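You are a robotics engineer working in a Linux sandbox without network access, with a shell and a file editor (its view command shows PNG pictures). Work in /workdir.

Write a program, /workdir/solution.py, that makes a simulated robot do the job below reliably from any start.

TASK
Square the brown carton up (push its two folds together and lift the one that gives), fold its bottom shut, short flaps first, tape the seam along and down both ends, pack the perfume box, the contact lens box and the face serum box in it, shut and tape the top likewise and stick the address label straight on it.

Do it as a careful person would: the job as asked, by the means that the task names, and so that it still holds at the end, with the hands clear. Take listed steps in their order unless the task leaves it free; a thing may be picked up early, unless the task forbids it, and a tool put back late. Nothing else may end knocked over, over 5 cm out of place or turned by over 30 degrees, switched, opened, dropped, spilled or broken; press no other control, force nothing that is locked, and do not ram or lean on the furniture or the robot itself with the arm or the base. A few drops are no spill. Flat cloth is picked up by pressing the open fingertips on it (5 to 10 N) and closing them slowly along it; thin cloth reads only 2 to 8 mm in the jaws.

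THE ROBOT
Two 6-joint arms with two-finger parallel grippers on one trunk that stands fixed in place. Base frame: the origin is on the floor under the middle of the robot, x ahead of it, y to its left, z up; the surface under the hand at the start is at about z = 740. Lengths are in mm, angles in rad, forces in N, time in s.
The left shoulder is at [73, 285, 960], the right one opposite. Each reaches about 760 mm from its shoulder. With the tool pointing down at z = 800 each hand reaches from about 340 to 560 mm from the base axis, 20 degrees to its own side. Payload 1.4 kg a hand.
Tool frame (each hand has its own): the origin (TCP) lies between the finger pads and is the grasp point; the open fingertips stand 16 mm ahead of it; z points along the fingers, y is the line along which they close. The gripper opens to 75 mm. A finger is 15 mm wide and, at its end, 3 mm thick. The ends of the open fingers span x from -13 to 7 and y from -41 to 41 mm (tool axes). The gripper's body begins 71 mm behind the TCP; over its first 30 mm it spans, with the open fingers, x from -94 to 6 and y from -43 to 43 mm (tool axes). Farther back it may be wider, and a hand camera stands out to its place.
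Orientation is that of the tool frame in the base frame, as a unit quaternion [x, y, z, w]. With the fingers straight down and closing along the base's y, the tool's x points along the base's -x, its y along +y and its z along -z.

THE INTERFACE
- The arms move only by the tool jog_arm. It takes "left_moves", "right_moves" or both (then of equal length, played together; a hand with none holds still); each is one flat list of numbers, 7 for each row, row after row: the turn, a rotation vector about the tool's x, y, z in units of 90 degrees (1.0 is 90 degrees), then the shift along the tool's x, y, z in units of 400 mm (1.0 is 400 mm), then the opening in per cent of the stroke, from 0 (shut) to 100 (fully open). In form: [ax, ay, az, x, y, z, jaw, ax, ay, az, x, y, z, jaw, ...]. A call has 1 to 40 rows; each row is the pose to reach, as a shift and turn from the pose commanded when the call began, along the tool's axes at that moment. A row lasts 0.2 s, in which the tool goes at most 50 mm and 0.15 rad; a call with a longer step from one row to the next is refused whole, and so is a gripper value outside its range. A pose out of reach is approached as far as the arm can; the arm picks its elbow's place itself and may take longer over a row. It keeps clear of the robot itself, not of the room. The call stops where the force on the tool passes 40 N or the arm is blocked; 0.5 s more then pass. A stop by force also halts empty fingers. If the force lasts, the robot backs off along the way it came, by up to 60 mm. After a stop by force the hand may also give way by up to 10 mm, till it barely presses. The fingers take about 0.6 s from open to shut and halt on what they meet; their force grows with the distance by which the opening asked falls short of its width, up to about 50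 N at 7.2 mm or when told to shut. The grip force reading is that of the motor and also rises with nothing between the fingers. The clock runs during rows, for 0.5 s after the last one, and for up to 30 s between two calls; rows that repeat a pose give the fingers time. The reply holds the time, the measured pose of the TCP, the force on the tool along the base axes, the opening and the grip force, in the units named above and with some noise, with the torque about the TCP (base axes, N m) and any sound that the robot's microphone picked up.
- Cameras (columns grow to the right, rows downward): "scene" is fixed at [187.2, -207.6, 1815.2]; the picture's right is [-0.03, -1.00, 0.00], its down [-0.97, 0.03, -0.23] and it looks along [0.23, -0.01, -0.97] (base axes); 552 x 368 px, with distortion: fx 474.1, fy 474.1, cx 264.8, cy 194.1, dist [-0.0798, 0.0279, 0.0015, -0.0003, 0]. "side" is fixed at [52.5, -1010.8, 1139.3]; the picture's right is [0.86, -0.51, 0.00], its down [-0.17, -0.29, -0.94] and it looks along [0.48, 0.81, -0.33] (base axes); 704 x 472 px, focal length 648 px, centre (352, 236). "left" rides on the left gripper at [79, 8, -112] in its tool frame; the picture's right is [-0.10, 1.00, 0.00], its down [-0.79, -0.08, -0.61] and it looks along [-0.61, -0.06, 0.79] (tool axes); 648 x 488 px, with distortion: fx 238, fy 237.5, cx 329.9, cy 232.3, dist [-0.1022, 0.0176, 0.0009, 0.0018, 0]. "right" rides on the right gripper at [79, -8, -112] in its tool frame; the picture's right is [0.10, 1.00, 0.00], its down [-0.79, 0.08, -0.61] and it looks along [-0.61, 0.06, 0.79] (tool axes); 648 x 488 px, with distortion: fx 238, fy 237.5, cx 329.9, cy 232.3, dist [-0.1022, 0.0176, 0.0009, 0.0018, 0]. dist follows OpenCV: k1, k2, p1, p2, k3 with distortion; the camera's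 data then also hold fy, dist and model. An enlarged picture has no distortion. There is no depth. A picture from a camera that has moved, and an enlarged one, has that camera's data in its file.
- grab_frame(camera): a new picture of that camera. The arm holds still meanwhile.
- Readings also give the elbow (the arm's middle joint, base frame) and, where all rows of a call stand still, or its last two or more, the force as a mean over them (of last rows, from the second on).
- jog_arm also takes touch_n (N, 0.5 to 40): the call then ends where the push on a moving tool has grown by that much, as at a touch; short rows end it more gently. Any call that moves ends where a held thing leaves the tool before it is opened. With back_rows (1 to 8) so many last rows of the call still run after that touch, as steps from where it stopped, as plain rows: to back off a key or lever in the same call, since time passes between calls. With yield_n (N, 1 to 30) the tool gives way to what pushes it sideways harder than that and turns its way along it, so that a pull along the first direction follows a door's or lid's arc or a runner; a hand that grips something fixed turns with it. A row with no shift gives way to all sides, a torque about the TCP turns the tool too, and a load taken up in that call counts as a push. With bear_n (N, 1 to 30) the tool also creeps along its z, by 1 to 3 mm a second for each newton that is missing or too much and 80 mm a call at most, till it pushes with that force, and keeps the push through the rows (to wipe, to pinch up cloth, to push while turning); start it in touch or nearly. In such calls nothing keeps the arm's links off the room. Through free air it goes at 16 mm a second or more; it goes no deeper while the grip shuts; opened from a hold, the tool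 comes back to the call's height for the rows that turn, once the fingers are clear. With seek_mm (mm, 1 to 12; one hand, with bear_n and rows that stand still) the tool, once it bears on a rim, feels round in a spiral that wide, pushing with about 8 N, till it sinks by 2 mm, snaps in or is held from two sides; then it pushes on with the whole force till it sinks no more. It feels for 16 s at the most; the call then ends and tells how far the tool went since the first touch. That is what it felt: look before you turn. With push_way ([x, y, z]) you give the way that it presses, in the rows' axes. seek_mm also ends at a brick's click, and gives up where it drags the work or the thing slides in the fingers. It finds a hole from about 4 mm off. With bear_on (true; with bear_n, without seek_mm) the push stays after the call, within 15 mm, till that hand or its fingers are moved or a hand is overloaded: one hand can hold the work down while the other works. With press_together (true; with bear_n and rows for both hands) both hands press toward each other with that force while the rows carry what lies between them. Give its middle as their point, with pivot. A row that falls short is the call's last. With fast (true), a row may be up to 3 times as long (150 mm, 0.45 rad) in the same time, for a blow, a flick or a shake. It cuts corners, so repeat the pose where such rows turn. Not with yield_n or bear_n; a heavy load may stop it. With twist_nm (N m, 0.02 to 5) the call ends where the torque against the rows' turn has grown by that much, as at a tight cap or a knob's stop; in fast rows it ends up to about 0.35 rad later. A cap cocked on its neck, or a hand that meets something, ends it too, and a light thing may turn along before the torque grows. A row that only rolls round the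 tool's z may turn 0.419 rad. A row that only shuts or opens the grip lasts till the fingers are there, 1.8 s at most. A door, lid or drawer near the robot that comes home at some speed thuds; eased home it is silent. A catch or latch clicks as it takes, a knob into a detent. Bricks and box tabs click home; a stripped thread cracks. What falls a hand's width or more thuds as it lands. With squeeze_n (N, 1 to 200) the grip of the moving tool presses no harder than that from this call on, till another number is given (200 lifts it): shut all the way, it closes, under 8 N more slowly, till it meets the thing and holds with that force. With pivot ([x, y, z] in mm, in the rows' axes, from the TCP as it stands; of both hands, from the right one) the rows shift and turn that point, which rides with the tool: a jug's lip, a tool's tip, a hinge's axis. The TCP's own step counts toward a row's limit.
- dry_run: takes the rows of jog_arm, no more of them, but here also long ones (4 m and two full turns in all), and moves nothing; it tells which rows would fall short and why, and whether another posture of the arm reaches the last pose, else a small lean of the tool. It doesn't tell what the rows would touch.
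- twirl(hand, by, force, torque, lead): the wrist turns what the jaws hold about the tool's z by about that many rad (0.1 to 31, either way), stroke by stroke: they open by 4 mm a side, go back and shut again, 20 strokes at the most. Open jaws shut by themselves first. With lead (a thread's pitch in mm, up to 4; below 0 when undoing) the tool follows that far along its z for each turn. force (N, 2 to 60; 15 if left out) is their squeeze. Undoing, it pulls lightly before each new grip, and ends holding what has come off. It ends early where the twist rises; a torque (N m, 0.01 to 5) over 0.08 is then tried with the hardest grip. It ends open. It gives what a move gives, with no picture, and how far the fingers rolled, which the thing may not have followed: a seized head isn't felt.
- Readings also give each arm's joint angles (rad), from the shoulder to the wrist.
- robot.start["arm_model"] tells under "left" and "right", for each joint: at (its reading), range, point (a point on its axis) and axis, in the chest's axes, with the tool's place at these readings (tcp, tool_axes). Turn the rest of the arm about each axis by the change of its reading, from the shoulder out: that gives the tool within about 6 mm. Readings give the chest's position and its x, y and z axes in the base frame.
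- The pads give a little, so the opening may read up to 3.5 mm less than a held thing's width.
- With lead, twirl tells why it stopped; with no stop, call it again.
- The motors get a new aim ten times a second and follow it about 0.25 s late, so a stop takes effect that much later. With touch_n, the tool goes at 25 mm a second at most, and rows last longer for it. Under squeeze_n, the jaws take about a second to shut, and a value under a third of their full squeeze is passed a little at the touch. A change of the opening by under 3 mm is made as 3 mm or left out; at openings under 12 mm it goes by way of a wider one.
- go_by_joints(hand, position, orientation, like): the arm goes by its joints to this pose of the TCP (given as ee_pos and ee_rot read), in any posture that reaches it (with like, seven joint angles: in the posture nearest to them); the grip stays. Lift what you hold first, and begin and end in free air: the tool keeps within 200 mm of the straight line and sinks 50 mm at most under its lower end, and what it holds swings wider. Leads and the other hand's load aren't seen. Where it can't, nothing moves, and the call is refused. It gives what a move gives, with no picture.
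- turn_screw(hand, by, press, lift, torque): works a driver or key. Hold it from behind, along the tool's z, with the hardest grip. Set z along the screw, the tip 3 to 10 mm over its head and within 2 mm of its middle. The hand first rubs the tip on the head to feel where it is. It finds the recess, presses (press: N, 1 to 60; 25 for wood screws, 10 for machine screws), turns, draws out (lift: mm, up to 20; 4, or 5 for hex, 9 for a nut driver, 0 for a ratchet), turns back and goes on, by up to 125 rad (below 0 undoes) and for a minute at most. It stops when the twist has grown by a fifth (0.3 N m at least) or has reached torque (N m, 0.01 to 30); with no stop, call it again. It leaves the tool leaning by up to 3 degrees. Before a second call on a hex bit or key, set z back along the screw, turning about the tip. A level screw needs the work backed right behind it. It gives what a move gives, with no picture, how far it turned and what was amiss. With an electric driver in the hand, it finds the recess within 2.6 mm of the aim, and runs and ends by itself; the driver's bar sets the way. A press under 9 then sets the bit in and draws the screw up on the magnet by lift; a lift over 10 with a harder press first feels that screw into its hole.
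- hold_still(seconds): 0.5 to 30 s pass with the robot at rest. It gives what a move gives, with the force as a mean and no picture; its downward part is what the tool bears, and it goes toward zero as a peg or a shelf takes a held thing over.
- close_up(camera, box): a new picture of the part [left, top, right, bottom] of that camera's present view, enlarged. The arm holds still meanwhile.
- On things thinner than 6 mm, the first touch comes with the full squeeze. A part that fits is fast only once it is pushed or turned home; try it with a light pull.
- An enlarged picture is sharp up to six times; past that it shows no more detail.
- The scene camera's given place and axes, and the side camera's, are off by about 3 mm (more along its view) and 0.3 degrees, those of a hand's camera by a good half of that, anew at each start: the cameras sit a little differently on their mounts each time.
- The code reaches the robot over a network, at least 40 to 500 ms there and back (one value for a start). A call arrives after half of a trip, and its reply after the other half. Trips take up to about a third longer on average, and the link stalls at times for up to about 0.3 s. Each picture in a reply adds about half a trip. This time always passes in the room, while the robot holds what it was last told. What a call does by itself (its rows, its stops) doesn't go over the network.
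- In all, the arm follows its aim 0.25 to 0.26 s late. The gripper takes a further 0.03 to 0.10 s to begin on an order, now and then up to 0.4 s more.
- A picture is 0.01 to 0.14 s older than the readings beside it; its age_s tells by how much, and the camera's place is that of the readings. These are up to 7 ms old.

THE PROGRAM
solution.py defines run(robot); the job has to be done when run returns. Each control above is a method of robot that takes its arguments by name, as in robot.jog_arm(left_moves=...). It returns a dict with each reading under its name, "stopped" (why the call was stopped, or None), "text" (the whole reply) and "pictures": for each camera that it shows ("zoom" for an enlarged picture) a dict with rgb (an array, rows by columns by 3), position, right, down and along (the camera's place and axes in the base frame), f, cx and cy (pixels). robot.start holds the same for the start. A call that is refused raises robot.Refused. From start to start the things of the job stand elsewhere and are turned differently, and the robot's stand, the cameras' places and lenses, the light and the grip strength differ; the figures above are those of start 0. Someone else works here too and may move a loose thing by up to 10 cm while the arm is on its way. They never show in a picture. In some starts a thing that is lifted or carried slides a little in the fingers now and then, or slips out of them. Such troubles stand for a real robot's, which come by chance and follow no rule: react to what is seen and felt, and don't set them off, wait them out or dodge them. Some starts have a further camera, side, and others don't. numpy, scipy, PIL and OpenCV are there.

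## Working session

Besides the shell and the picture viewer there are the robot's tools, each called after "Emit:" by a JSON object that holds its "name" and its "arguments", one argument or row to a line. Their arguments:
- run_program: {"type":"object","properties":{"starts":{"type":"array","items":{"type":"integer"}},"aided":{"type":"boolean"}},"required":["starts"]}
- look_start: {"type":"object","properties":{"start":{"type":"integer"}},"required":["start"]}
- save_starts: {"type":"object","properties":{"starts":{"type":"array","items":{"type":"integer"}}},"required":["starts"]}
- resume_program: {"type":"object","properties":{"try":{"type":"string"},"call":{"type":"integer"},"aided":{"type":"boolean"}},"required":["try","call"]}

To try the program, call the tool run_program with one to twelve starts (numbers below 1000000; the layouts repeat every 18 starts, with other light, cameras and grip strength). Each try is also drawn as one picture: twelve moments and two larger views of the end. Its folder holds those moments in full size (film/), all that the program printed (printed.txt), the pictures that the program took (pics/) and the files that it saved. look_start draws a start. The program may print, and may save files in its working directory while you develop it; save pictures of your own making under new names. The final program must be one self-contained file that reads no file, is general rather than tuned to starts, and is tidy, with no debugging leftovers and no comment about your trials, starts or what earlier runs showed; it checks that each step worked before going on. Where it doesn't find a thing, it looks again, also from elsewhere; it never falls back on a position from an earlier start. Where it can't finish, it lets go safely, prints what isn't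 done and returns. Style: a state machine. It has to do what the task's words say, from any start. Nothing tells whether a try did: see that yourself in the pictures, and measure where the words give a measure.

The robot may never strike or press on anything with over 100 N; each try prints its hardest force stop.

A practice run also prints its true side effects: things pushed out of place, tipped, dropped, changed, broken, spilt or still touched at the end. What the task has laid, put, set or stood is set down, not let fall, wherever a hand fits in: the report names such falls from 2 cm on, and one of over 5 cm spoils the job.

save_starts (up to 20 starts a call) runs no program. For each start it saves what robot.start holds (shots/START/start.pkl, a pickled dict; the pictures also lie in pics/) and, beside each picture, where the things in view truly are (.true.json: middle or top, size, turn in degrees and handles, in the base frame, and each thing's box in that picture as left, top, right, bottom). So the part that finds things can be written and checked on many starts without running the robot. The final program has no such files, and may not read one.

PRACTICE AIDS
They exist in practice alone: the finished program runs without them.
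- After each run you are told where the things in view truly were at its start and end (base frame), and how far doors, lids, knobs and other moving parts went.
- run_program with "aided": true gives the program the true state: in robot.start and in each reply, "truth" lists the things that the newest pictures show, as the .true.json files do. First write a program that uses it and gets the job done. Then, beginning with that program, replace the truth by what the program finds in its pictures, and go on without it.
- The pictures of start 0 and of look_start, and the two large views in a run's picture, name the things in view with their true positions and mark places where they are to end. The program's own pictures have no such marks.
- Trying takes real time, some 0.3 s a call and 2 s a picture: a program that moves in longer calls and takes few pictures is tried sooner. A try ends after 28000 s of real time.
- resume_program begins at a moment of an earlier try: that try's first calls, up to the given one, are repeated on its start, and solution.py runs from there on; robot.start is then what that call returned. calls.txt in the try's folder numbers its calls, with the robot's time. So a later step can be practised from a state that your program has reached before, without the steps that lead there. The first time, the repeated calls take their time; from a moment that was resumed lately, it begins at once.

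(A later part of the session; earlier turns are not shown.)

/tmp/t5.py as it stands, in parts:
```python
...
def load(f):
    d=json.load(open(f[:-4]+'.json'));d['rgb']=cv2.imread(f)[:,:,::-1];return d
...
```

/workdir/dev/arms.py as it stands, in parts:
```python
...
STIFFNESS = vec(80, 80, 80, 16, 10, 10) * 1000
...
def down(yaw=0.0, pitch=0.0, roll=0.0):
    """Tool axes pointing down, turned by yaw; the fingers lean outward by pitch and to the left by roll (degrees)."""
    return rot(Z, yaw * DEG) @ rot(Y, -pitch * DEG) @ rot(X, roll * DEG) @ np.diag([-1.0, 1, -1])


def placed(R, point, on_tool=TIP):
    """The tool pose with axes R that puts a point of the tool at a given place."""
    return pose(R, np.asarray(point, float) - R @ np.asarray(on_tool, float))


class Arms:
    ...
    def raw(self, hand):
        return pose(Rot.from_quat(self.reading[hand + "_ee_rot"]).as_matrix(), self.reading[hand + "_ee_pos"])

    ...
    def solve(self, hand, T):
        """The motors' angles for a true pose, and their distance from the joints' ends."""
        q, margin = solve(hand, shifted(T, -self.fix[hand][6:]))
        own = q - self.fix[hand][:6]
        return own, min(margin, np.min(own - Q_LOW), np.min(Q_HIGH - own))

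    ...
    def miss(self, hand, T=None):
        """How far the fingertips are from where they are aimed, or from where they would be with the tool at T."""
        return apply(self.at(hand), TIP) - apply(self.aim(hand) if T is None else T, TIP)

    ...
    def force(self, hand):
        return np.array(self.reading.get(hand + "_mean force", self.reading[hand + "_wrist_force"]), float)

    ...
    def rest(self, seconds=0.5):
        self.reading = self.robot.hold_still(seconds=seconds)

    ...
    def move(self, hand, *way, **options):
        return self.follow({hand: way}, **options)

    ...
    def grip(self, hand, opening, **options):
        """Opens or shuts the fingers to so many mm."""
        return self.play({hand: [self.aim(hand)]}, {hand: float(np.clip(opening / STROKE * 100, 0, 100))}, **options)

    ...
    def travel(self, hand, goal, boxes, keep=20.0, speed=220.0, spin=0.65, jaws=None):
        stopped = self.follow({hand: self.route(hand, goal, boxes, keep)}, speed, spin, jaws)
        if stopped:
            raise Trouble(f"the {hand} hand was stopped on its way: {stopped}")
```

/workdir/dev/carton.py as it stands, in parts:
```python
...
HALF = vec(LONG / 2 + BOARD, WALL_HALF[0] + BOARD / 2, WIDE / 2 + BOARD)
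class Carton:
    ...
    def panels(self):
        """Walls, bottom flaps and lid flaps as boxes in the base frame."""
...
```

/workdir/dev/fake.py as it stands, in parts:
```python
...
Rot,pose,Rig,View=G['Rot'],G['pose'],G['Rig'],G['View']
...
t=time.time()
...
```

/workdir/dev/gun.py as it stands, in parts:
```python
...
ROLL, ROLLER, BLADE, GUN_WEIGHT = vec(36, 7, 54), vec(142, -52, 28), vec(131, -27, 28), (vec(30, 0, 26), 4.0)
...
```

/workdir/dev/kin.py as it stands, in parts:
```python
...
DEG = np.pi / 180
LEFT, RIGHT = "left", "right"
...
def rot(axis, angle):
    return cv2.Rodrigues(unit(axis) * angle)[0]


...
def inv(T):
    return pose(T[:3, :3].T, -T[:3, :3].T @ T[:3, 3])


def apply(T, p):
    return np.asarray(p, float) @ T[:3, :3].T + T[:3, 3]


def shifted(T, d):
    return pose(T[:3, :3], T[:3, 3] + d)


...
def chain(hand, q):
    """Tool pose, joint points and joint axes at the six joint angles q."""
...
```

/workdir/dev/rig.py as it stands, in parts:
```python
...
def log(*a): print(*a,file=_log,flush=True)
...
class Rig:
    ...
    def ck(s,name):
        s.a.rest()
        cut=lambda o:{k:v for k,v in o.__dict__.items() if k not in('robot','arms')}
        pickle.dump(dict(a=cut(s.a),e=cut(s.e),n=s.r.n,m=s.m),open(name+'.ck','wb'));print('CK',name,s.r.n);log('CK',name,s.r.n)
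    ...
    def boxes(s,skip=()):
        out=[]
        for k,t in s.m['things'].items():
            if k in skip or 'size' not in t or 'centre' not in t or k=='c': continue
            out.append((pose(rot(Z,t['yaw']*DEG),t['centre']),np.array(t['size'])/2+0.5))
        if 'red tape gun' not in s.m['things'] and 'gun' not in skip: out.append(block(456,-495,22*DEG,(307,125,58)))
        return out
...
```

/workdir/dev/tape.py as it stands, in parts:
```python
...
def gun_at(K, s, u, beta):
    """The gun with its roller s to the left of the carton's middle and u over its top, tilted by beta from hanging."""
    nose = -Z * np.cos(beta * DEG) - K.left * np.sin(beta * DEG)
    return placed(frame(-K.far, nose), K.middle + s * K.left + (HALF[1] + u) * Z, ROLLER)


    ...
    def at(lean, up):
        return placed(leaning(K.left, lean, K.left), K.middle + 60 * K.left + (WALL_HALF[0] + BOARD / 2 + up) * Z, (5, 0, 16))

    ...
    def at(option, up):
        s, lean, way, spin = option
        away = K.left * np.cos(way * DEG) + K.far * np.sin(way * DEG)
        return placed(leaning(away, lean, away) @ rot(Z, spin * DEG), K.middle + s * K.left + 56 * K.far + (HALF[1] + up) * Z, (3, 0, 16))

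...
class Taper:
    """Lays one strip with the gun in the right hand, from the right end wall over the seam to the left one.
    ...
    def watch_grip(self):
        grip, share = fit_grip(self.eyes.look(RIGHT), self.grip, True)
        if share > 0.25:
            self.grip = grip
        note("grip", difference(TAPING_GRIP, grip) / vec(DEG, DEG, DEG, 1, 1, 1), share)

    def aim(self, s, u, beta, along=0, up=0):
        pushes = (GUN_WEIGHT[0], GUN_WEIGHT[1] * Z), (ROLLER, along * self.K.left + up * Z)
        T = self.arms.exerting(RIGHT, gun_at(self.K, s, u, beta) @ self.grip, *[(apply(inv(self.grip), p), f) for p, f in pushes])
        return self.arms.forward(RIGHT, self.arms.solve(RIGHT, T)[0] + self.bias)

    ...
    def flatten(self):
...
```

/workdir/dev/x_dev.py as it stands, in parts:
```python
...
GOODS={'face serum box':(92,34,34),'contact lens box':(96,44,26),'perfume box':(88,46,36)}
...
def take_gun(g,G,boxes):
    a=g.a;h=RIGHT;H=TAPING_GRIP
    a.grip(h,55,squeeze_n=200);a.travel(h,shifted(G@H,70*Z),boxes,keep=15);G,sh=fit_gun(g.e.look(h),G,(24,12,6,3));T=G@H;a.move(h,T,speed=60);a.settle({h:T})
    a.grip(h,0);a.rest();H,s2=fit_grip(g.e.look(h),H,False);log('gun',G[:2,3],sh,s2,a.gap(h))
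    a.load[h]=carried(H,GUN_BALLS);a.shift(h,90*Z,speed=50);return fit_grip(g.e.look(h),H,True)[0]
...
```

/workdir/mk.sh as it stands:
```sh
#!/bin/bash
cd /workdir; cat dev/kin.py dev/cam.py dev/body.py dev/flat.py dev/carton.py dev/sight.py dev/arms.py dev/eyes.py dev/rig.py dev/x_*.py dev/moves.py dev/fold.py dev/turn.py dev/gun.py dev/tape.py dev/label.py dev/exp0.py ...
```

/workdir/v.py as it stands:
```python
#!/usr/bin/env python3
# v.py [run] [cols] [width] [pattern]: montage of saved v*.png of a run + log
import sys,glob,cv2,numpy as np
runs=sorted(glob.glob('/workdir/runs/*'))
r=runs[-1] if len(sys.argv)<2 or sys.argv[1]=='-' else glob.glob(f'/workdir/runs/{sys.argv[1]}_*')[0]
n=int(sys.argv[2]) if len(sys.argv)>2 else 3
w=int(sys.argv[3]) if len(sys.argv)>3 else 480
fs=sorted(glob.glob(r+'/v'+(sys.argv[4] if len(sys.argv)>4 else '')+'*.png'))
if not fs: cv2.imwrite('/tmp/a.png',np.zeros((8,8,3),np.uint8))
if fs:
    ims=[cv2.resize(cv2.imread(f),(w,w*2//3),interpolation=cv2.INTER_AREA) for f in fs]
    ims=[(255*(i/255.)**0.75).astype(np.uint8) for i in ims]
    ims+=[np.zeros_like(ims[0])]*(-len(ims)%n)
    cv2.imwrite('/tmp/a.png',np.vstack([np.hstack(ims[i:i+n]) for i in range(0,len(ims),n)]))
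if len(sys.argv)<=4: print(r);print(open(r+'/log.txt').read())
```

```bash
cd /workdir && ./v.py - 4 400 | sed 's/np.float64//g; s/array//g' | grep -v grip | cut -c1-120
```

```text
/workdir/runs/065_start8
gun [ 455.5 -491.8] 0.7567567567567568 0.484375 21.8
  . flat [-0.4 -0.2 -7.7] [ 0.6  8.4 -1.3]
  . roller [-143.  -50.  -30.] [   2.2 -144.1  -39.3] -29.4 [-0.7 -1.1] [ 1.2  0.8 -1.9]
  . roller [-131.  -50.  -30.] [   0.9 -131.5  -48. ] -29.7 [-0.4 -0.6] [ 0.9  0.7 -1.8]
   TEXT[772] heard: rip, snap, rip
  . roller [-121.  -50.  -30.    6.    0.] [   7.5 -118.4  -54.3] -28.6 [-2.1 -1.3] [-6.   5.   1.5]
   TEXT[775] heard: snap, rip, rip
  . roller [-121.   -8.  -22.    5.    2.] [  10.3 -118.6   -4.2] -21.6 [-0.4 -1. ] [-5.   4.6  1.6]
   TEXT[778] heard: rip
  . roller [-121.   20.  -15.    0.    1.] [   1.8 -119.7   26.6] -16.4 [2.2 1. ] [ 2.4  0.6 -3. ]
  . roller [-102.   18.  -12.    1.    0.] [ -2.5 -86.7  18.6] -14.9 [-0.   0.6] [ 2.3  0.5 -3.1]
   TEXT[784] heard: rip
  . roller [-95.  12. -10.   1.  -7.] [  1.2 -81.9  10.3] -12.1 [-0.8  0.6] [-3.9 -0.9 -7.9]
  . roller [-65.  12.  -6.   1.  -7.] [  2.7 -76.5  11. ] -5.0 [0.6 0.7] [-5.3 -0.5 -6.3]
   TEXT[790] heard: rip
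  . roller [-30.  12.  -3.   1.  -7.] [ 13.5 -56.4  12.8] 1.6 [ 1.1 -2.9] [-7.2  1.  -3.9]
   TEXT[793] heard: rip, rip
  . roller [ 0. 12.  0.  1. -7.] [14.6 -4.8 13.1] 1.0 [ 0.4 -1.2] [-7.7  0.8 -2.7]
end
```

View /tmp/a.png

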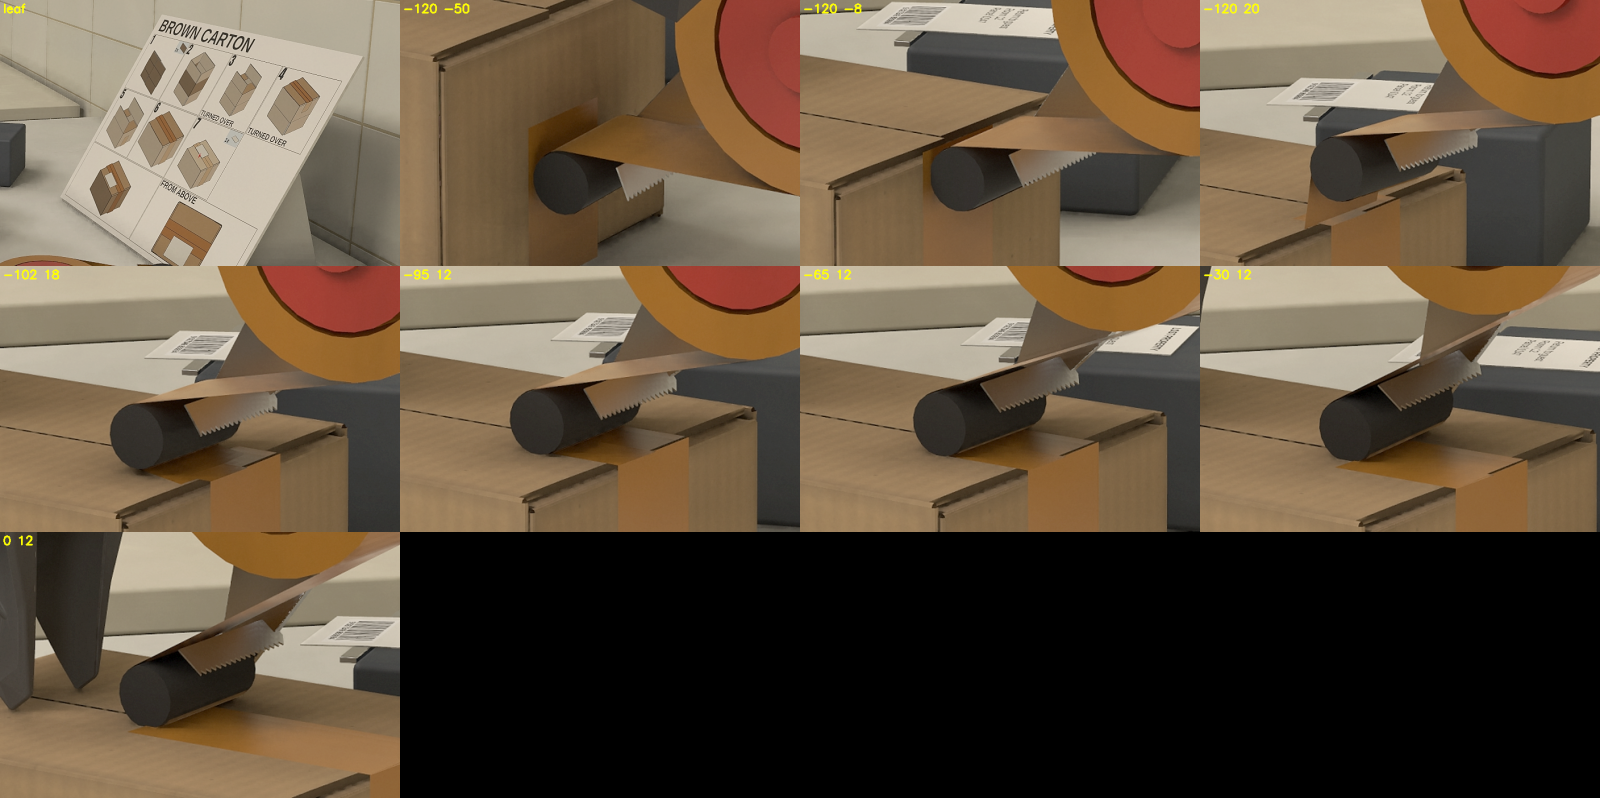

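```bash
cd /workdir && cat > dev/exp0.py <<'E'
def run(robot):
    g=Rig(robot,('057','i'));a=g.a;K=g.m['K'];h=RIGHT
    G=pose(rot(Z,22*DEG),(457,-492,740));boxes=g.boxes(tuple(GOODS)+('gun',))
    H=take_gun(g,G,boxes+K.panels());t=Taper(a,g.e,K,H,boxes)
    a.travel(RIGHT,t.aim(-95,50,0),boxes+K.panels(),keep=20);t.flatten();g.m['H']=H;g.ck('k')
    q=lambda T:a.solve(h,T)[0]/DEG
    def go(*stop,speed=30):
        q0=q(a.at(h));a.move(h,t.aim(*stop),speed=speed);G=a.at(h)@inv(H)
        goal=q(gun_at(K,*stop[:3])@H)
        log(stop,(apply(G,ROLLER)-K.middle)@t.axes-HALF[1]*Z,'mv',np.round(q(a.at(h))-q0,1),'give',q(a.aim(h))-q(a.at(h)),'err',q(a.at(h))-goal)
    for st in((-95,80,0),(-95,50,0),(-65,50,0),(-95,50,0),(-95,55,0),(-95,60,0),(-95,55,0),(-95,50,0),(-95,20,0)): go(*st)
    for f in(0,2,4,6): go(-95,12,0,0,-f)
    for s in range(-85,1,10): go(s,12,0,2,-6)
    t.watch_grip()
E
./mk.sh; python3 dev/fake.py 2>&1 | tail -1
```

```text
cpu 0.3 sim 58
```

Emit:
{"name": "resume_program", "arguments": {
  "try": "057_start8",
  "call": 743
}}

```text
start 8: the program ran to its end; ended at 1143 s after 45 calls; force stops 0; side effects: lp carton back top is still touched; lp carton front top is still touched; lp gun is still touched; picture: runs/066_start8/film.png
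truly, at the start (base frame, mm): brown carton middle [340.0, -108.0, 742.0], turned -79.0 degrees; perfume box middle [357.0, 194.0, 758.0], turned 119.0 degrees; brown carton inside top [296.0, -117.0, 818.0], turned -79.0 degrees; contact lens box middle [272.0, 184.0, 753.0], turned 95.0 degrees; face serum box middle [526.0, 264.0, 757.0], turned -100.0 degrees; address label middle [535.0, 101.0, 815.0], turned -118.0 degrees; brown carton left wall middle [334.0, -79.0, 748.0], turned to 2.0 degrees (shut 90.0, open 0.0); brown carton left bottom flap middle [251.0, -96.0, 748.0], turned to 0.0 degrees (shut 90.0, open 0.0); brown carton front bottom flap middle [253.0, -126.0, 742.0], turned to 0.0 degrees (shut 90.0, open 0.0); brown carton left top flap middle [417.0, -62.0, 748.0], turned to 0.0 degrees (shut 90.0, open 0.0); brown carton back wall middle [370.0, -255.0, 751.0], turned to 178.0 degrees (shut 90.0, open 0.0); brown carton front top flap middle [427.0, -91.0, 742.0], turned to 0.0 degrees (shut 90.0, open 0.0); brown carton back bottom flap middle [283.0, -273.0, 751.0], turned to 0.0 degrees (shut 90.0, open 0.0); brown carton right wall middle [376.0, -285.0, 744.0], turned to 2.0 degrees (shut 90.0, open 0.0); brown carton right bottom flap middle [293.0, -302.0, 744.0], turned to -0.0 degrees (shut 90.0, open 0.0); brown carton back top flap middle [457.0, -238.0, 751.0], turned to 0.0 degrees (shut 90.0, open 0.0)
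truly, at the end (base frame, mm): brown carton middle [435.0, -83.0, 792.0], turned -47.0 degrees; address label middle [535.0, 101.0, 815.0], turned -118.0 degrees; brown carton left top flap middle [333.0, -86.0, 838.0], turned to 91.8 degrees (shut 90.0, open 0.0); brown carton back top flap middle [352.0, -164.0, 843.0], turned to 90.5 degrees (shut 90.0, open 0.0); brown carton front top flap middle [407.0, -109.0, 843.0], turned to 90.4 degrees (shut 90.0, open 0.0); brown carton left wall middle [307.0, -58.0, 792.0], turned to 88.8 degrees (shut 90.0, open 0.0); red tape gun middle [409.0, -163.0, 996.0], turned 81.0 degrees; brown carton back wall middle [324.0, -190.0, 792.0], turned to 91.2 degrees (shut 90.0, open 0.0); brown carton right top flap middle [426.0, -188.0, 837.0], turned to 92.7 degrees (shut 90.0, open 0.0); brown carton back bottom flap middle [352.0, -164.0, 742.0], turned to 90.0 degrees (shut 90.0, open 0.0); brown carton right wall middle [452.0, -215.0, 792.0], turned to 88.8 degrees (shut 90.0, open 0.0); label feeder middle [564.0, 86.0, 777.0], turned -118.0 degrees; brown carton leaflet middle [750.0, -275.0, 873.0], turned -86.0 degrees
truly, parts that move: brown carton left wall turns from 90 (shut) to 0 (open) degrees: 2 at the start, 2 to 88.8 on the way, 88.8 at the end; brown carton left bottom flap turns from 90 (shut) to 0 (open) degrees: 0 at the start, 0 to 0 on the way, 0 at the end; brown carton front bottom flap turns from 90 (shut) to 0 (open) degrees: 0 at the start, 0 to 0 on the way, 0 at the end; brown carton left top flap turns from 90 (shut) to 0 (open) degrees: 0 at the start, 0 to 91.8 on the way, 91.8 at the end; brown carton back wall turns from 90 (shut) to 0 (open) degrees: 178 at the start, 91.2 to 178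 on the way, 91.2 at the end; brown carton front top flap turns from 90 (shut) to 0 (open) degrees: 0 at the start, 0 to 90.4 on the way, 90.4 at the end; brown carton back bottom flap turns from 90 (shut) to 0 (open) degrees: 0 at the start, 0 to 90 on the way, 90 at the end; brown carton right wall turns from 90 (shut) to 0 (open) degrees: 2 at the start, 2 to 88.8 on the way, 88.8 at the end
CK k 765
```

```bash
cd /workdir && cat runs/066_start8/log.txt | sed 's/np.float64//g; s/array//g; s/  */ /g' | cut -c1-190
```

```text
gun [ 455.4 -491.8] 0.7702702702702703 0.484375 21.8
 . flat [-0.3 -0.1 -7.3] [ 0.7 7.7 -1.8]
CK k 765
(-95, 80, 0) [ 2.3 -96.6 91.7] mv [ 0. 0. -6.5 6.3 -0.1 0.1] give [ 0.1 -0.2 -0.3 -2.9 -0.6 -0.5] err [-0.1 -0.9 -0.9 0.3 -0.3 0.1]
(-95, 50, 0) [ 0.7 -95.1 60.7] mv [-0. -0.1 6.7 -5.8 0.1 0.1] give [ 0.1 -0.5 0.1 -3.8 -0.7 -0.6] err [-0.1 -0.7 -1.4 1.3 -0.2 0.1]
(-65, 50, 0) [ 0.2 -65.7 59. ] mv [ 3.9 -5. 4.8 -1.2 3.1 1.7] give [ 0.2 -0.5 -0.1 -3.8 -0. 0.1] err [-0.2 -0.6 -1.1 1.2 -0.8 -0.5]
(-95, 50, 0) [ 3.6 -96. 61.7] mv [-3.8 4.7 -4.1 -0.1 -2.9 -1.1] give [ 0.1 -0.1 -0.5 -2.5 -0.9 -1.2] err [-0.1 -1. -0.7 -0.1 -0.1 0.8]
(-95, 55, 0) [ 4. -97.1 66. ] mv [ 0.1 -0.1 -0.9 0.8 0.2 -0.1] give [-0. -0.1 -0.8 -2.1 -1. -1.1] err [ 0. -1.1 -0.4 -0.4 0.1 0.6]
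(-95, 60, 0) [ 4.2 -97. 71.1] mv [-0.1 0.1 -1.3 1.1 -0.1 0. ] give [ 0. -0.2 -0.7 -2.1 -0.9 -1.1] err [-0. -0.9 -0.6 -0.4 -0.1 0.7]
(-95, 55, 0) [ 1.8 -94.5 65.4] mv [-0. -0. 0.9 -0.2 -0. -0.1] give [ 0. -0.2 -0.4 -3. -0.9 -1. ] err [-0. -0.9 -0.8 0.5 -0.1 0.6]
(-95, 50, 0) [ 2.2 -94.4 60.1] mv [ 0.1 0. 1.2 -1.2 0. -0.1] give [-0.1 -0.2 -0.5 -3. -0.9 -1. ] err [ 0.1 -0.9 -0.8 0.4 -0.1 0.5]
(-95, 20, 0) [ 3.3 -94.7 31.4] mv [-0. 0.3 6.4 -6.9 -0.2 0.1] give [-0. -0.2 -0.4 -2.9 -0.7 -1.1] err [ 0. -1. -0.8 0.4 -0.2 0.7]
(-95, 12, 0, 0, 0) [ 3. -94.7 23.2] mv [ 0.1 0.2 1.5 -1.6 0.2 -0.1] give [-0.1 -0.1 -0.3 -3.2 -1. -1. ] err [ 0.1 -1. -0.9 0.6 0. 0.6]
(-95, 12, 0, 0, -2) [ -1.6 -94.1 16.1] mv [ 0. 0.7 -0. 0.9 0.3 -0.8] give [-0.2 -0.3 0.3 -3.2 -0.7 -0.6] err [ 0.2 -0.3 -0.9 1.6 0.3 -0.2]
 TEXT[777] heard: rip
(-95, 12, 0, 0, -4) [ 0.3 -94.7 15.1] mv [-0.1 0. 0.6 -1.1 -0.2 0.3] give [-0.1 0.2 0.3 -1.1 0.2 -1.2] err [ 0.1 -0.3 -0.4 0.5 0.1 0.1]
(-95, 12, 0, 0, -6) [ 2.7 -93.9 13.8] mv [ 0.1 0.3 0.3 -0.9 -0.2 0.4] give [-0.1 0.3 0.5 0.8 1.1 -2. ] err [ 0.1 0. -0.1 -0.4 -0.1 0.5]
 TEXT[779] heard: rip
(-85, 12, 0, 2, -6) [ 5.5 -71.6 14.4] mv [ 1.5 -1.5 1.8 -0.9 -0.7 1.9] give [ 0.1 0.2 0.7 3. 0.4 -0.4] err [ 0.4 0.3 0.1 -0.9 -1.9 1.6]
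(-75, 12, 0, 2, -6) [ 5. -58.1 14. ] mv [ 1.2 -1.6 1.6 -0.3 0.5 1. ] give [ 0.3 0.1 0.6 3. 1. -0.6] err [ 0.2 0.4 0.2 -0.8 -2.6 1.9]
 TEXT[781] heard: rip
(-65, 12, 0, 2, -6) [ 5.4 -48. 14.1] mv [ 1.4 -1.5 1.4 -0.5 1.2 1. ] give [ 0.3 -0. 0.7 3.1 1.1 -0.8] err [ 0.2 0.5 0.1 -1. -2.7 2.1]
 TEXT[782] heard: rip
(-55, 12, 0, 2, -6) [ 5.5 -37.1 14.1] mv [ 1.6 -1.7 1.5 -0.3 1.6 1. ] give [ 0.2 0. 0.6 3.2 0.8 -1. ] err [ 0.3 0.5 0.2 -1.1 -2.4 2.3]
(-45, 12, 0, 2, -6) [ 5.4 -27.4 14.3] mv [ 1.5 -1.6 1.3 -0.3 1.3 0.8] give [ 0.3 0. 0.6 3.3 0.9 -1. ] err [ 0.2 0.5 0.2 -1.1 -2.6 2.2]
 TEXT[784] heard: rip
(-35, 12, 0, 2, -6) [ 6.1 -18.6 14.4] mv [ 1.7 -1.6 1.4 -0.5 1.4 0.5] give [ 0.2 0.1 0.5 3.5 1. -0.7] err [ 0.3 0.4 0.3 -1.4 -2.7 1.9]
(-25, 12, 0, 2, -6) [ 6.6 -8.7 14.4] mv [ 1.8 -1.4 1.1 -0.2 1.6 0.8] give [ 0.2 -0.1 0.5 3.6 0.9 -0.7] err [ 0.3 0.5 0.3 -1.5 -2.6 1.9]
 TEXT[786] heard: rip
(-15, 12, 0, 2, -6) [ 5.9 2. 14.7] mv [ 1.8 -1.6 1.1 0.1 1.8 1. ] give [ 0.2 -0. 0.6 3.4 0.8 -0.9] err [ 0.3 0.5 0.2 -1.3 -2.5 2.1]
(-5, 12, 0, 2, -6) [ 5.3 12.7 14.9] mv [ 2.1 -1.7 1. 0.2 2.1 0.8] give [-0. 0.2 0.6 3.1 0.4 -0.9] err [ 0.5 0.3 0.2 -1.1 -2.1 2.1]
 . grip [0. 3.1 0. 0.3 1. 0.4] 0.5
```

```bash
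cd /workdir && cat > dev/exp0.py <<'E'
def run(robot):
    g=Rig(robot,('012','a'));a=g.a;D=[]
    boxes=g.boxes()
    def rec(h,tag):
        a.rest(0.6);q=solve(h,a.raw(h))[0];T,p,ax=chain(h,q);J=np.vstack([np.cross(ax,T[:3,3]-p).T/1000,ax.T])
        D.append((h,tag,q,solve(h,a.sent[h])[0]-q,J.T@np.r_[a.force(h),a.reading[h+'_torque']],a.force(h),a.miss(h)))
    for h,p,R in((LEFT,(380,430,740),down(0)),(LEFT,(400,400,740),down(40,30,0))):
        a.grip(h,0);T=placed(R,p);a.travel(h,shifted(T,40*Z),boxes,keep=10);rec(h,'air');a.move(h,shifted(T,8*Z),speed=40);rec(h,'air')
        for d in((0,0,0),(0,0,-4),(0,0,-8),(0,0,-12),(0,0,-16),(6,0,-16),(12,0,-16),(0,0,-16),(-12,0,-16),(0,0,-16),(0,12,-16),(0,-12,-16),(0,0,-12),(0,0,-8),(0,0,-4),(0,0,10)):
            a.move(h,shifted(T,d),speed=30);rec(h,str(d))
        a.move(h,shifted(T,40*Z))
    pickle.dump(D,open('D.pkl','wb'))
E
./mk.sh; python3 dev/fake.py 2>&1 | tail -1
```

```text
cpu 0.1 sim 70
```

Emit:
{"name": "resume_program", "arguments": {
  "try": "012_start8",
  "call": 35
}}

```text
start 8: the program ran to its end; ended at 151 s after 76 calls; force stops 11, the hardest at 61 N; side effects: none; picture: runs/067_start8/film.png
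truly, at the start (base frame, mm): brown carton middle [340.0, -108.0, 742.0], turned -79.0 degrees; perfume box middle [357.0, 194.0, 758.0], turned 119.0 degrees; brown carton inside top [296.0, -117.0, 818.0], turned -79.0 degrees; contact lens box middle [272.0, 184.0, 753.0], turned 95.0 degrees; face serum box middle [526.0, 264.0, 757.0], turned -100.0 degrees; address label middle [535.0, 101.0, 815.0], turned -118.0 degrees; brown carton left wall middle [334.0, -79.0, 748.0], turned to 2.0 degrees (shut 90.0, open 0.0); brown carton left bottom flap middle [251.0, -96.0, 748.0], turned to 0.0 degrees (shut 90.0, open 0.0); brown carton front bottom flap middle [253.0, -126.0, 742.0], turned to 0.0 degrees (shut 90.0, open 0.0); brown carton left top flap middle [417.0, -62.0, 748.0], turned to 0.0 degrees (shut 90.0, open 0.0); brown carton back wall middle [370.0, -255.0, 751.0], turned to 178.0 degrees (shut 90.0, open 0.0); brown carton front top flap middle [427.0, -91.0, 742.0], turned to 0.0 degrees (shut 90.0, open 0.0); brown carton back bottom flap middle [283.0, -273.0, 751.0], turned to 0.0 degrees (shut 90.0, open 0.0); brown carton right wall middle [376.0, -285.0, 744.0], turned to 2.0 degrees (shut 90.0, open 0.0); brown carton right bottom flap middle [293.0, -302.0, 744.0], turned to -0.0 degrees (shut 90.0, open 0.0); brown carton back top flap middle [457.0, -238.0, 751.0], turned to 0.0 degrees (shut 90.0, open 0.0)
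truly, at the end (base frame, mm): brown carton middle [340.0, -108.0, 742.0], turned -79.0 degrees; perfume box middle [357.0, 194.0, 758.0], turned 119.0 degrees; brown carton inside top [296.0, -117.0, 818.0], turned -79.0 degrees; contact lens box middle [272.0, 184.0, 753.0], turned 95.0 degrees; face serum box middle [526.0, 264.0, 757.0], turned -100.0 degrees; address label middle [535.0, 101.0, 815.0], turned -118.0 degrees; red tape gun middle [456.0, -495.0, 769.0], turned 22.0 degrees; brown carton right bottom flap middle [293.0, -302.0, 744.0], turned to -0.0 degrees (shut 90.0, open 0.0); label feeder middle [564.0, 86.0, 777.0], turned -118.0 degrees; brown carton back bottom flap middle [283.0, -273.0, 751.0], turned to 0.0 degrees (shut 90.0, open 0.0); brown carton right wall middle [376.0, -285.0, 744.0], turned to 2.0 degrees (shut 90.0, open 0.0); brown carton back wall middle [370.0, -255.0, 751.0], turned to 178.0 degrees (shut 90.0, open 0.0); brown carton right top flap middle [459.0, -268.0, 744.0], turned to -0.0 degrees (shut 90.0, open 0.0); brown carton back top flap middle [457.0, -238.0, 751.0], turned to 0.0 degrees (shut 90.0, open 0.0)
truly, parts that move: brown carton left wall turns from 90 (shut) to 0 (open) degrees: 2 at the start, 2 to 2 on the way, 2 at the end; brown carton left bottom flap turns from 90 (shut) to 0 (open) degrees: 0 at the start, 0 to 0 on the way, 0 at the end; brown carton front bottom flap turns from 90 (shut) to 0 (open) degrees: 0 at the start, 0 to 0 on the way, 0 at the end; brown carton left top flap turns from 90 (shut) to 0 (open) degrees: 0 at the start, 0 to 0 on the way, 0 at the end; brown carton back wall turns from 90 (shut) to 0 (open) degrees: 178 at the start, 178 to 178 on the way, 178 at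 the end; brown carton front top flap turns from 90 (shut) to 0 (open) degrees: 0 at the start, 0 to 0 on the way, 0 at the end; brown carton back bottom flap turns from 90 (shut) to 0 (open) degrees: 0 at the start, 0 to 0 on the way, 0 at the end; brown carton right wall turns from 90 (shut) to 0 (open) degrees: 2 at the start, 2 to 2 on the way, 2 at the end
```

```bash
cd /workdir && python3 - <<'E'
import pickle,numpy as np
np.set_printoptions(precision=2,suppress=True,linewidth=170)
D=pickle.load(open('runs/067_start8/D.pkl','rb'))
for d in D[:18]: print(d[1].replace(' ',''),'give',np.round(d[3]*57.3,1),'tau',np.round(d[4],1),'F',np.round(d[5]).astype(int),np.round(d[6]).astype(int))
g=np.array([d[3] for d in D]);t=np.array([d[4] for d in D])
for j in range(6):
    A=np.c_[g[:,j],np.ones(len(g))];x=np.linalg.lstsq(A,t[:,j],rcond=None)[0];print(j,x,np.std(A@x-t[:,j]).round(2),np.std(t[:,j]).round(2))
E
```

```text
air give [-0.   0.1  0.3 -0.2  0.  -0.3] tau [-0.  -0.6 -0.3  0.1  0.   0. ] F [0 0 2] [1 0 2]
air give [-0.   0.3 -0.2  0.   0.  -0.2] tau [-0.  -0.5 -0.1  0.2  0.   0. ] F [0 0 2] [0 0 1]
(0,0,0) give [ 0.   0.4 -0.4  0.2  0.  -0.1] tau [ 0.  -0.6 -0.2  0.1  0.   0. ] F [0 0 2] [-1  0  1]
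(0,0,-4) give [ 0.1  0.4 -0.3 -0.1  0.1  0. ] tau [ 0.1 -0.8  0.   0.4 -0.   0.1] F [-1 -1  3] [-1  0  2]
(0,0,-8) give [ 0.   0.8 -0.1 -0.8  0.1 -0. ] tau [ 0.1 -3.5 -2.   0.2  0.   0. ] F [ 1  0 10] [-1  0  5]
(0,0,-12) give [ 0.   1.1  0.2 -1.6  0.  -0.1] tau [ 0.1 -5.7 -2.7  0.7  0.1  0. ] F [ 0  0 17] [-1  0  8]
(0,0,-16) give [ 0.   1.4  0.4 -2.4 -0.1 -0.1] tau [ 0.2 -8.4 -4.   1.   0.2  0.1] F [ 1 -1 26] [-2  0 11]
(6,0,-16) give [ 0.1  1.3  0.3 -3.3 -0.2  0.1] tau [-0.  -7.8 -3.1  1.3  0.2  0.1] F [-2 -1 24] [-7 -1 11]
(12,0,-16) give [ 0.1  1.3  0.2 -4.2 -0.5  0.2] tau [-0.1 -7.9 -3.   1.5  0.3 -0. ] F [-2  0 24] [-13  -2  11]
(0,0,-16) give [-0.2  1.3  0.5 -2.7 -0.5 -0.3] tau [ 0.4 -8.4 -4.7  0.4  0.2  0. ] F [ 3  0 24] [-3 -1 11]
(-12,0,-16) give [-0.2  1.4  0.6 -0.9  0.3 -0.5] tau [  1.2 -10.   -6.2  -0.1  -0.1   0.1] F [ 6 -1 28] [ 7  0 10]
(0,0,-16) give [-0.   1.6  0.1 -2.1 -0.2 -0.2] tau [ 0.3 -8.1 -3.9  0.9  0.1  0.1] F [ 1 -1 25] [-2 -1 11]
(0,12,-16) give [-0.2  1.4  0.4 -3.2  2.  -0.9] tau [ 1.7 -8.2 -3.7  1.1 -0.6  0.2] F [ 2 -5 25] [ -2 -10  11]
(0,-12,-16) give [ 0.1  1.2  0.6 -2.1 -2.4  0.6] tau [-0.6 -7.8 -4.7  0.2  0.7 -0.2] F [ 3  3 22] [-2  9 11]
(0,0,-12) give [-0.2  1.   0.2 -1.6 -0.5 -0.2] tau [ 0.7 -5.9 -2.2  1.1  0.   0.1] F [-1 -2 19] [-2  0  8]
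(0,0,-8) give [-0.1  0.6  0.2 -1.  -0.4 -0.1] tau [ 0.6 -4.5 -3.2 -0.3  0.  -0. ] F [ 4  0 12] [-1  0  5]
(0,0,-4) give [-0.1  0.2  0.1 -0.4 -0.3 -0.1] tau [ 0.5 -1.8 -2.  -0.7 -0.1 -0. ] F [4 0 3] [-1  0  2]
(0,0,10) give [-0.1 -0.  -0.4  0.6 -0.3 -0.1] tau [ 0.2 -0.1 -1.2 -1.1 -0.  -0. ] F [ 4  1 -2] [ 0  0 -2]
0 [-130.47    0.31] 0.32 0.42
1 [-206.46   -2.69] 1.95 2.89
2 [-260.09   -1.4 ] 1.08 1.57
3 [-18.92  -0.01] 0.41 0.56
4 [-13.97   0.06] 0.11 0.18
5 [-13.26  -0.01] 0.04 0.08
```

```bash
cd /workdir
cat dev/fold.py dev/turn.py
```

```text
# ---------------------------------------------------------------- folding one end

OVERFOLD, ROLLED, GABLE = 150.0, 78.0, 45.0


def hold_posture(arms, K, hand, boxes):
    """A pinch from above on the near long flap; at(bend, back)."""
    end, i = K.upper, K.facing(-K.far)

    def at(option, bend, back=0):
        lean, aside, flip = option
        crease, along, way, _ = K.flap(end, i, bend * DEG)
        own = along * np.sign(K.T[:3, :3] @ along @ K.left) * SIDE[hand]
        z = -way * np.cos(lean * DEG) - own * np.sin(lean * DEG)
        return K.T @ placed(frame(z, flip * own), crease + way * (FLAP - 32 + back) + own * aside)

    def steps(at):
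        now = K.flaps[end][i] / DEG
        return [(at(*step), boxes, K.without((end, i))) for step in ((now, 50), (now, 0), (-17, 0))]

    return choose(arms, hand, at, choices((35, 45, 25, 55), (40, 55, 25), (1, -1)), steps, 40, 15)


def splay_posture(arms, K, boxes, others):
    """The right fingertips inside the far long flap; at(gap, radius)."""
    end, i = K.upper, K.facing(K.far)

    def at(option, gap, radius=55):
        lean, pitch, spin, aside = option
        crease, _, way, out = K.flap(end, i)
        R = rot(K.left, -pitch * DEG) @ leaning(-K.left, lean, -K.left) @ rot(Z, -spin * DEG)
        return placed(R, apply(K.T, crease + way * radius - out * (BOARD / 2 + 2 + gap)) - K.left * aside, (-1.5, 0, 16))

    def steps(at):
        return [(at(30, 95), boxes + K.panels(), []), (at(20), boxes, K.without((end, i))),
                (at(-25), boxes, K.without((end, i))), (at(-70, 43), [], [])]

    options = choices((20, 10, 30), (25, 35, 15), (0, 20, -20, 40, -40), (20, 0, 35))
    return choose(arms, RIGHT, at, options, steps, 0, 12, others)


def short_posture(arms, K, hand, boxes, others):
    """Fingertips on a short flap, close to the held long one; at(bend, gap, inset)."""
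    end, own = K.upper, SIDE[hand] * K.left
    i, near = K.facing(own), K.facing(-K.far)
    square = K.copy()
    square.skew = np.pi / 2
    square.T = shifted(K.T, K.T[:3, :3] @ (K.wall(near)[0] - square.wall(near)[0]))

    def at(option, bend, gap=0, inset=9):
        first, last, pitch, spin = option
        crease, _, way, out = square.flap(end, i, bend * DEG)
        lean = np.interp(bend, (0, 90, OVERFOLD), (first, last, 4))
        inset = np.interp(bend, (60, 120), (inset, 20))
        R = rot(K.left, -pitch * DEG) @ leaning(own, lean, -K.far) @ rot(Z, spin * DEG * SIDE[hand])
        return placed(R, apply(square.T, crease + way * 55 + out * (BOARD / 2 + 1.5 + gap)) + K.far * (inset - WIDE / 2), (5, 0, 16))

    def steps(at):
        rest = square.without((end, i), (end, near), (0, near))
        return [(at(0, 30, 20), boxes + K.panels(), [])] + [(at(b), boxes, rest) for b in np.linspace(0, OVERFOLD, 5)]

    return choose(arms, hand, at, choices((40, 30, 50), (25, 15, 30), (-3, -8, 0), (0, 8, -8)), steps, 0, 8, others)


def corner_posture(arms, K, i, boxes, goal=ROLLED):
    """The left hand's pinch on the corner of a long flap; at(bend, back, carton)."""
    end = K.upper

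    def at(lean, bend, back=0, carton=K):
        crease, along, way, _ = K.flap(end, i, bend * DEG)
        own = along * np.sign(K.T[:3, :3] @ along @ K.left)
        R = frame(-way * np.cos(lean * DEG) - own * np.sin(lean * DEG), -way)
        return carton.T @ placed(R, crease + way * 56 + own * (FLAP_HALF[0] - 22), (0, 0, 10 + back))

    def steps(at):
        now, rest = K.flaps[end][i] / DEG, K.without((end, i))
        return ([(at(now, 45), boxes, rest), (at(GABLE, 45), boxes, rest)]
                + [(at(b), boxes, rest) for b in np.linspace(now, goal, 4)])

    return choose(arms, LEFT, at, (75, 68, 82), steps, 4, 4)


def folding_spare(arms, K, boxes, shorts=True):
    """The least room that the hands have in folding the upper end of a carton that stands there."""
    spare = []
    for hand in HANDS if shorts else ():
        hold = hold_posture(arms, K, hand, boxes)
        others = arms.balls(hand, hold.at(-5), 4)
        spare += [hold.spare - 8, short_posture(arms, K, OTHER[hand], boxes, others).spare - 4]
        if hand == LEFT:
            spare.append(splay_posture(arms, K, boxes, others).spare - 6)
        if min(spare) < -10:
            return min(spare)
    K = K.copy()
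    K.flaps[K.upper][[1, 3]] = np.pi / 2
    for way in (-K.far, K.far):
        spare.append(corner_posture(arms, K, K.facing(way), boxes).spare + 2)
        K.flaps[K.upper][K.facing(way)] = GABLE * DEG
    return min(spare)


def pinch(arms, hand, above, on, boxes, opening, squeeze):
    """Takes the board between the fingers."""
    arms.grip(hand, opening, squeeze_n=200)
    arms.travel(hand, above, boxes, keep=12)
    arms.move(hand, on, speed=70)
    arms.grip(hand, 0, squeeze_n=squeeze)
    note("pinch", hand, arms.gap(hand), arms.miss(hand))
    if not 0.6 < arms.gap(hand) < 6:
        arms.grip(hand, opening, squeeze_n=200)
        arms.move(hand, above, speed=70)
        raise Trouble(f"the {hand} hand didn't get hold of the flap")


def splay(arms, K, hold, boxes):
    """Bends both long flaps outward, so that the short ones pass between them."""
    at = need(splay_posture(arms, K, boxes, arms.balls(LEFT)), "bend the far flap outward")
    arms.grip(RIGHT, 0, squeeze_n=200)
    arms.travel(RIGHT, at(30, 95), boxes + K.panels(), keep=10)
    arms.move(RIGHT, at(15), at(0), speed=60)
    push = [shifted(at(0), d * K.far - d * d / 400 * Z) for d in (20, 40, 55, 70)]
    arms.follow({RIGHT: push, LEFT: [hold(b) for b in (-8, -11, -14, -17)]}, speed=50)
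    note("splayed", arms.miss(RIGHT), arms.miss(LEFT))
    arms.follow({RIGHT: push[2::-1] + [at(15), at(30, 95)], LEFT: [hold(b) for b in (-14, -11, -8, -5)]}, speed=70)
    K.flaps[K.upper][K.facing(K.far)] = -2 * DEG


def fold_short(arms, K, hand, boxes):
    """Pushes a short flap well into the carton and keeps it there, so that it springs back to about level."""
    at = need(short_posture(arms, K, hand, boxes, arms.balls(OTHER[hand])), "fold a short flap")
    i = K.facing(SIDE[hand] * K.left)
    now = min(K.flaps[K.upper][i] / DEG, 70)
    arms.grip(hand, 0, squeeze_n=200)
    arms.travel(hand, at(now, 30, 20), boxes + K.panels(), keep=10)
    for first, last in ((now, 45), (max(now, 45), 90), (90, OVERFOLD)):
        if first < last:
            arms.move(hand, *[at(b) for b in np.linspace(first, last, 5)], speed=50)
            note("short", last, arms.miss(hand), arms.felt(hand, TIP))
    arms.rest(10)
    arms.move(hand, at(130), at(110), at(90), at(70), at(55, 25), speed=60)
    K.flaps[K.upper][i] = 87 * DEG


def fold_shorts(arms, K, hand, boxes):
    """One hand holds the carton by the near long flap while the other folds the short flap on its side."""
    end, near = K.upper, K.facing(-K.far)
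    hold = need(hold_posture(arms, K, OTHER[hand], boxes), "hold the carton")
    now = K.flaps[end][near] / DEG
    pinch(arms, OTHER[hand], hold(now, 50), hold(now), boxes + K.panels(), 45, 30)
    arms.move(OTHER[hand], hold(-5), speed=40)
    K.flaps[end][near] = -5 * DEG
    try:
        if hand == RIGHT:
            splay(arms, K, hold, boxes)
        fold_short(arms, K, hand, boxes)
    finally:
        arms.move(OTHER[hand], hold(-2), speed=40)
        arms.grip(OTHER[hand], 40, squeeze_n=200)
        arms.move(OTHER[hand], hold(-2, 50), speed=80)
        K.flaps[end][near] = -2 * DEG


def fold_long(arms, K, i, boxes):
    """Rolls a long flap down by its corner, so far that it stays half shut."""
    at = need(corner_posture(arms, K, i, boxes), "fold a long flap", -4)
    now = K.flaps[K.upper][i] / DEG
    pinch(arms, LEFT, at(now, 45), at(now), boxes + K.panels(), 30, 35)
    for bend in (12, 24, 36, 48, 60, 70, ROLLED, ROLLED):
        if bend > now:
            arms.press_through({LEFT: [at(bend)]})
            note("long", bend, arms.miss(LEFT), arms.miss(LEFT, at(bend)))
    arms.rest(8)
    arms.press_through({LEFT: [at(65), at(55), at(48)]})
    arms.move(LEFT, at(GABLE), speed=40)
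    arms.grip(LEFT, 22, squeeze_n=200)
    arms.move(LEFT, at(GABLE, 45), speed=60)
    K.flaps[K.upper][i] = GABLE * DEG

# ---------------------------------------------------------------- carrying the carton between the fingertips

TIP_CORNERS = np.array([(x, y, 16) for x in (-8, 5) for y in (-3, 3)], float)
CLAMP = 7.0


def on_end_wall(hand, point, yaw, lean, way, gap=0, roll=0):
    """Shut fingertips at the hand's end of the carton, on the axis through a point."""
    far, left = rot(Z, yaw * DEG + 1e-9).T[:2]
    own = SIDE[hand] * left
    away = own * np.cos(way * DEG) - far * np.sin(way * DEG)
    R = rot(left, roll * DEG + 1e-9) @ leaning(away, lean, np.cross(Z, away) * SIDE[hand])
    corner = TIP_CORNERS[np.argmax(TIP_CORNERS @ R.T @ (1e-3 * R[:, 0] - own))]
    return placed(R, point + own * (HALF[0] + gap), corner)


def clamping(arms, hand, T, yaw, force):
    return arms.exerting(hand, T, (TIP, -force * SIDE[hand] * rot(Z, yaw * DEG + 1e-9)[:, 1]))


def carry_way(K, N):
    """Where the fingertips' axis goes, as (point, yaw), and where the carton is meanwhile."""
    stations = [(K, 0)] + [(K.moved(*(K.middle + s * (N.middle - K.middle))[:2], K.yaw + s * (N.yaw - K.yaw)), 22)
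                           for s in (0, 0.5, 1)] + [(N, 0)]
    return [(M.middle + (34 + up) * Z, M.yaw, M.copy(shifted(M.T, up * Z))) for M, up in stations]


def carry_posture(arms, K, N, hand, boxes):
    """at(station, gap) for carrying the carton from K to N."""
    way = carry_way(K, N)

    def at(option, n, gap=0):
        return on_end_wall(hand, *way[n][:2], *option, gap)

    def steps(at):
        return ([(at(n, 22), boxes + way[n][2].panels(), []) for n in (0, -1)]
                + [(at(n), boxes, way[n][2].panels()) for n in (0, 2, -1)]
                + [(clamping(arms, hand, at(n), way[n][1], CLAMP), [], []) for n in (1, -2)])

    return choose(arms, hand, at, choices((48, 42, 55, 62), (15, 0, 30, 45, -15)), steps, 0, 8)


def carry(arms, K, N, boxes):
    """Lifts the carton a little between the two hands and sets it down as N."""
    way = carry_way(K, N)
    at = {h: need(carry_posture(arms, K, N, h, boxes), "carry the carton") for h in HANDS}

    def go(stations, force, speed, gap=0):
        arms.follow({h: [clamping(arms, h, at[h](n, gap), way[n][1], force) for n in stations] for h in HANDS}, speed, 0.4)

    for hand in HANDS:
        arms.grip(hand, 0, squeeze_n=200)
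        arms.travel(hand, at[hand](0, 22), boxes + K.panels(), keep=12)
    go([0], 0, 40)
    go([0], CLAMP, 30)
    go([1], CLAMP, 100)
    go([2, 3], CLAMP, 80)
    go([4], CLAMP, 40)
    go([4], 0, 40)
    go([4], 0, 50, 22)
```

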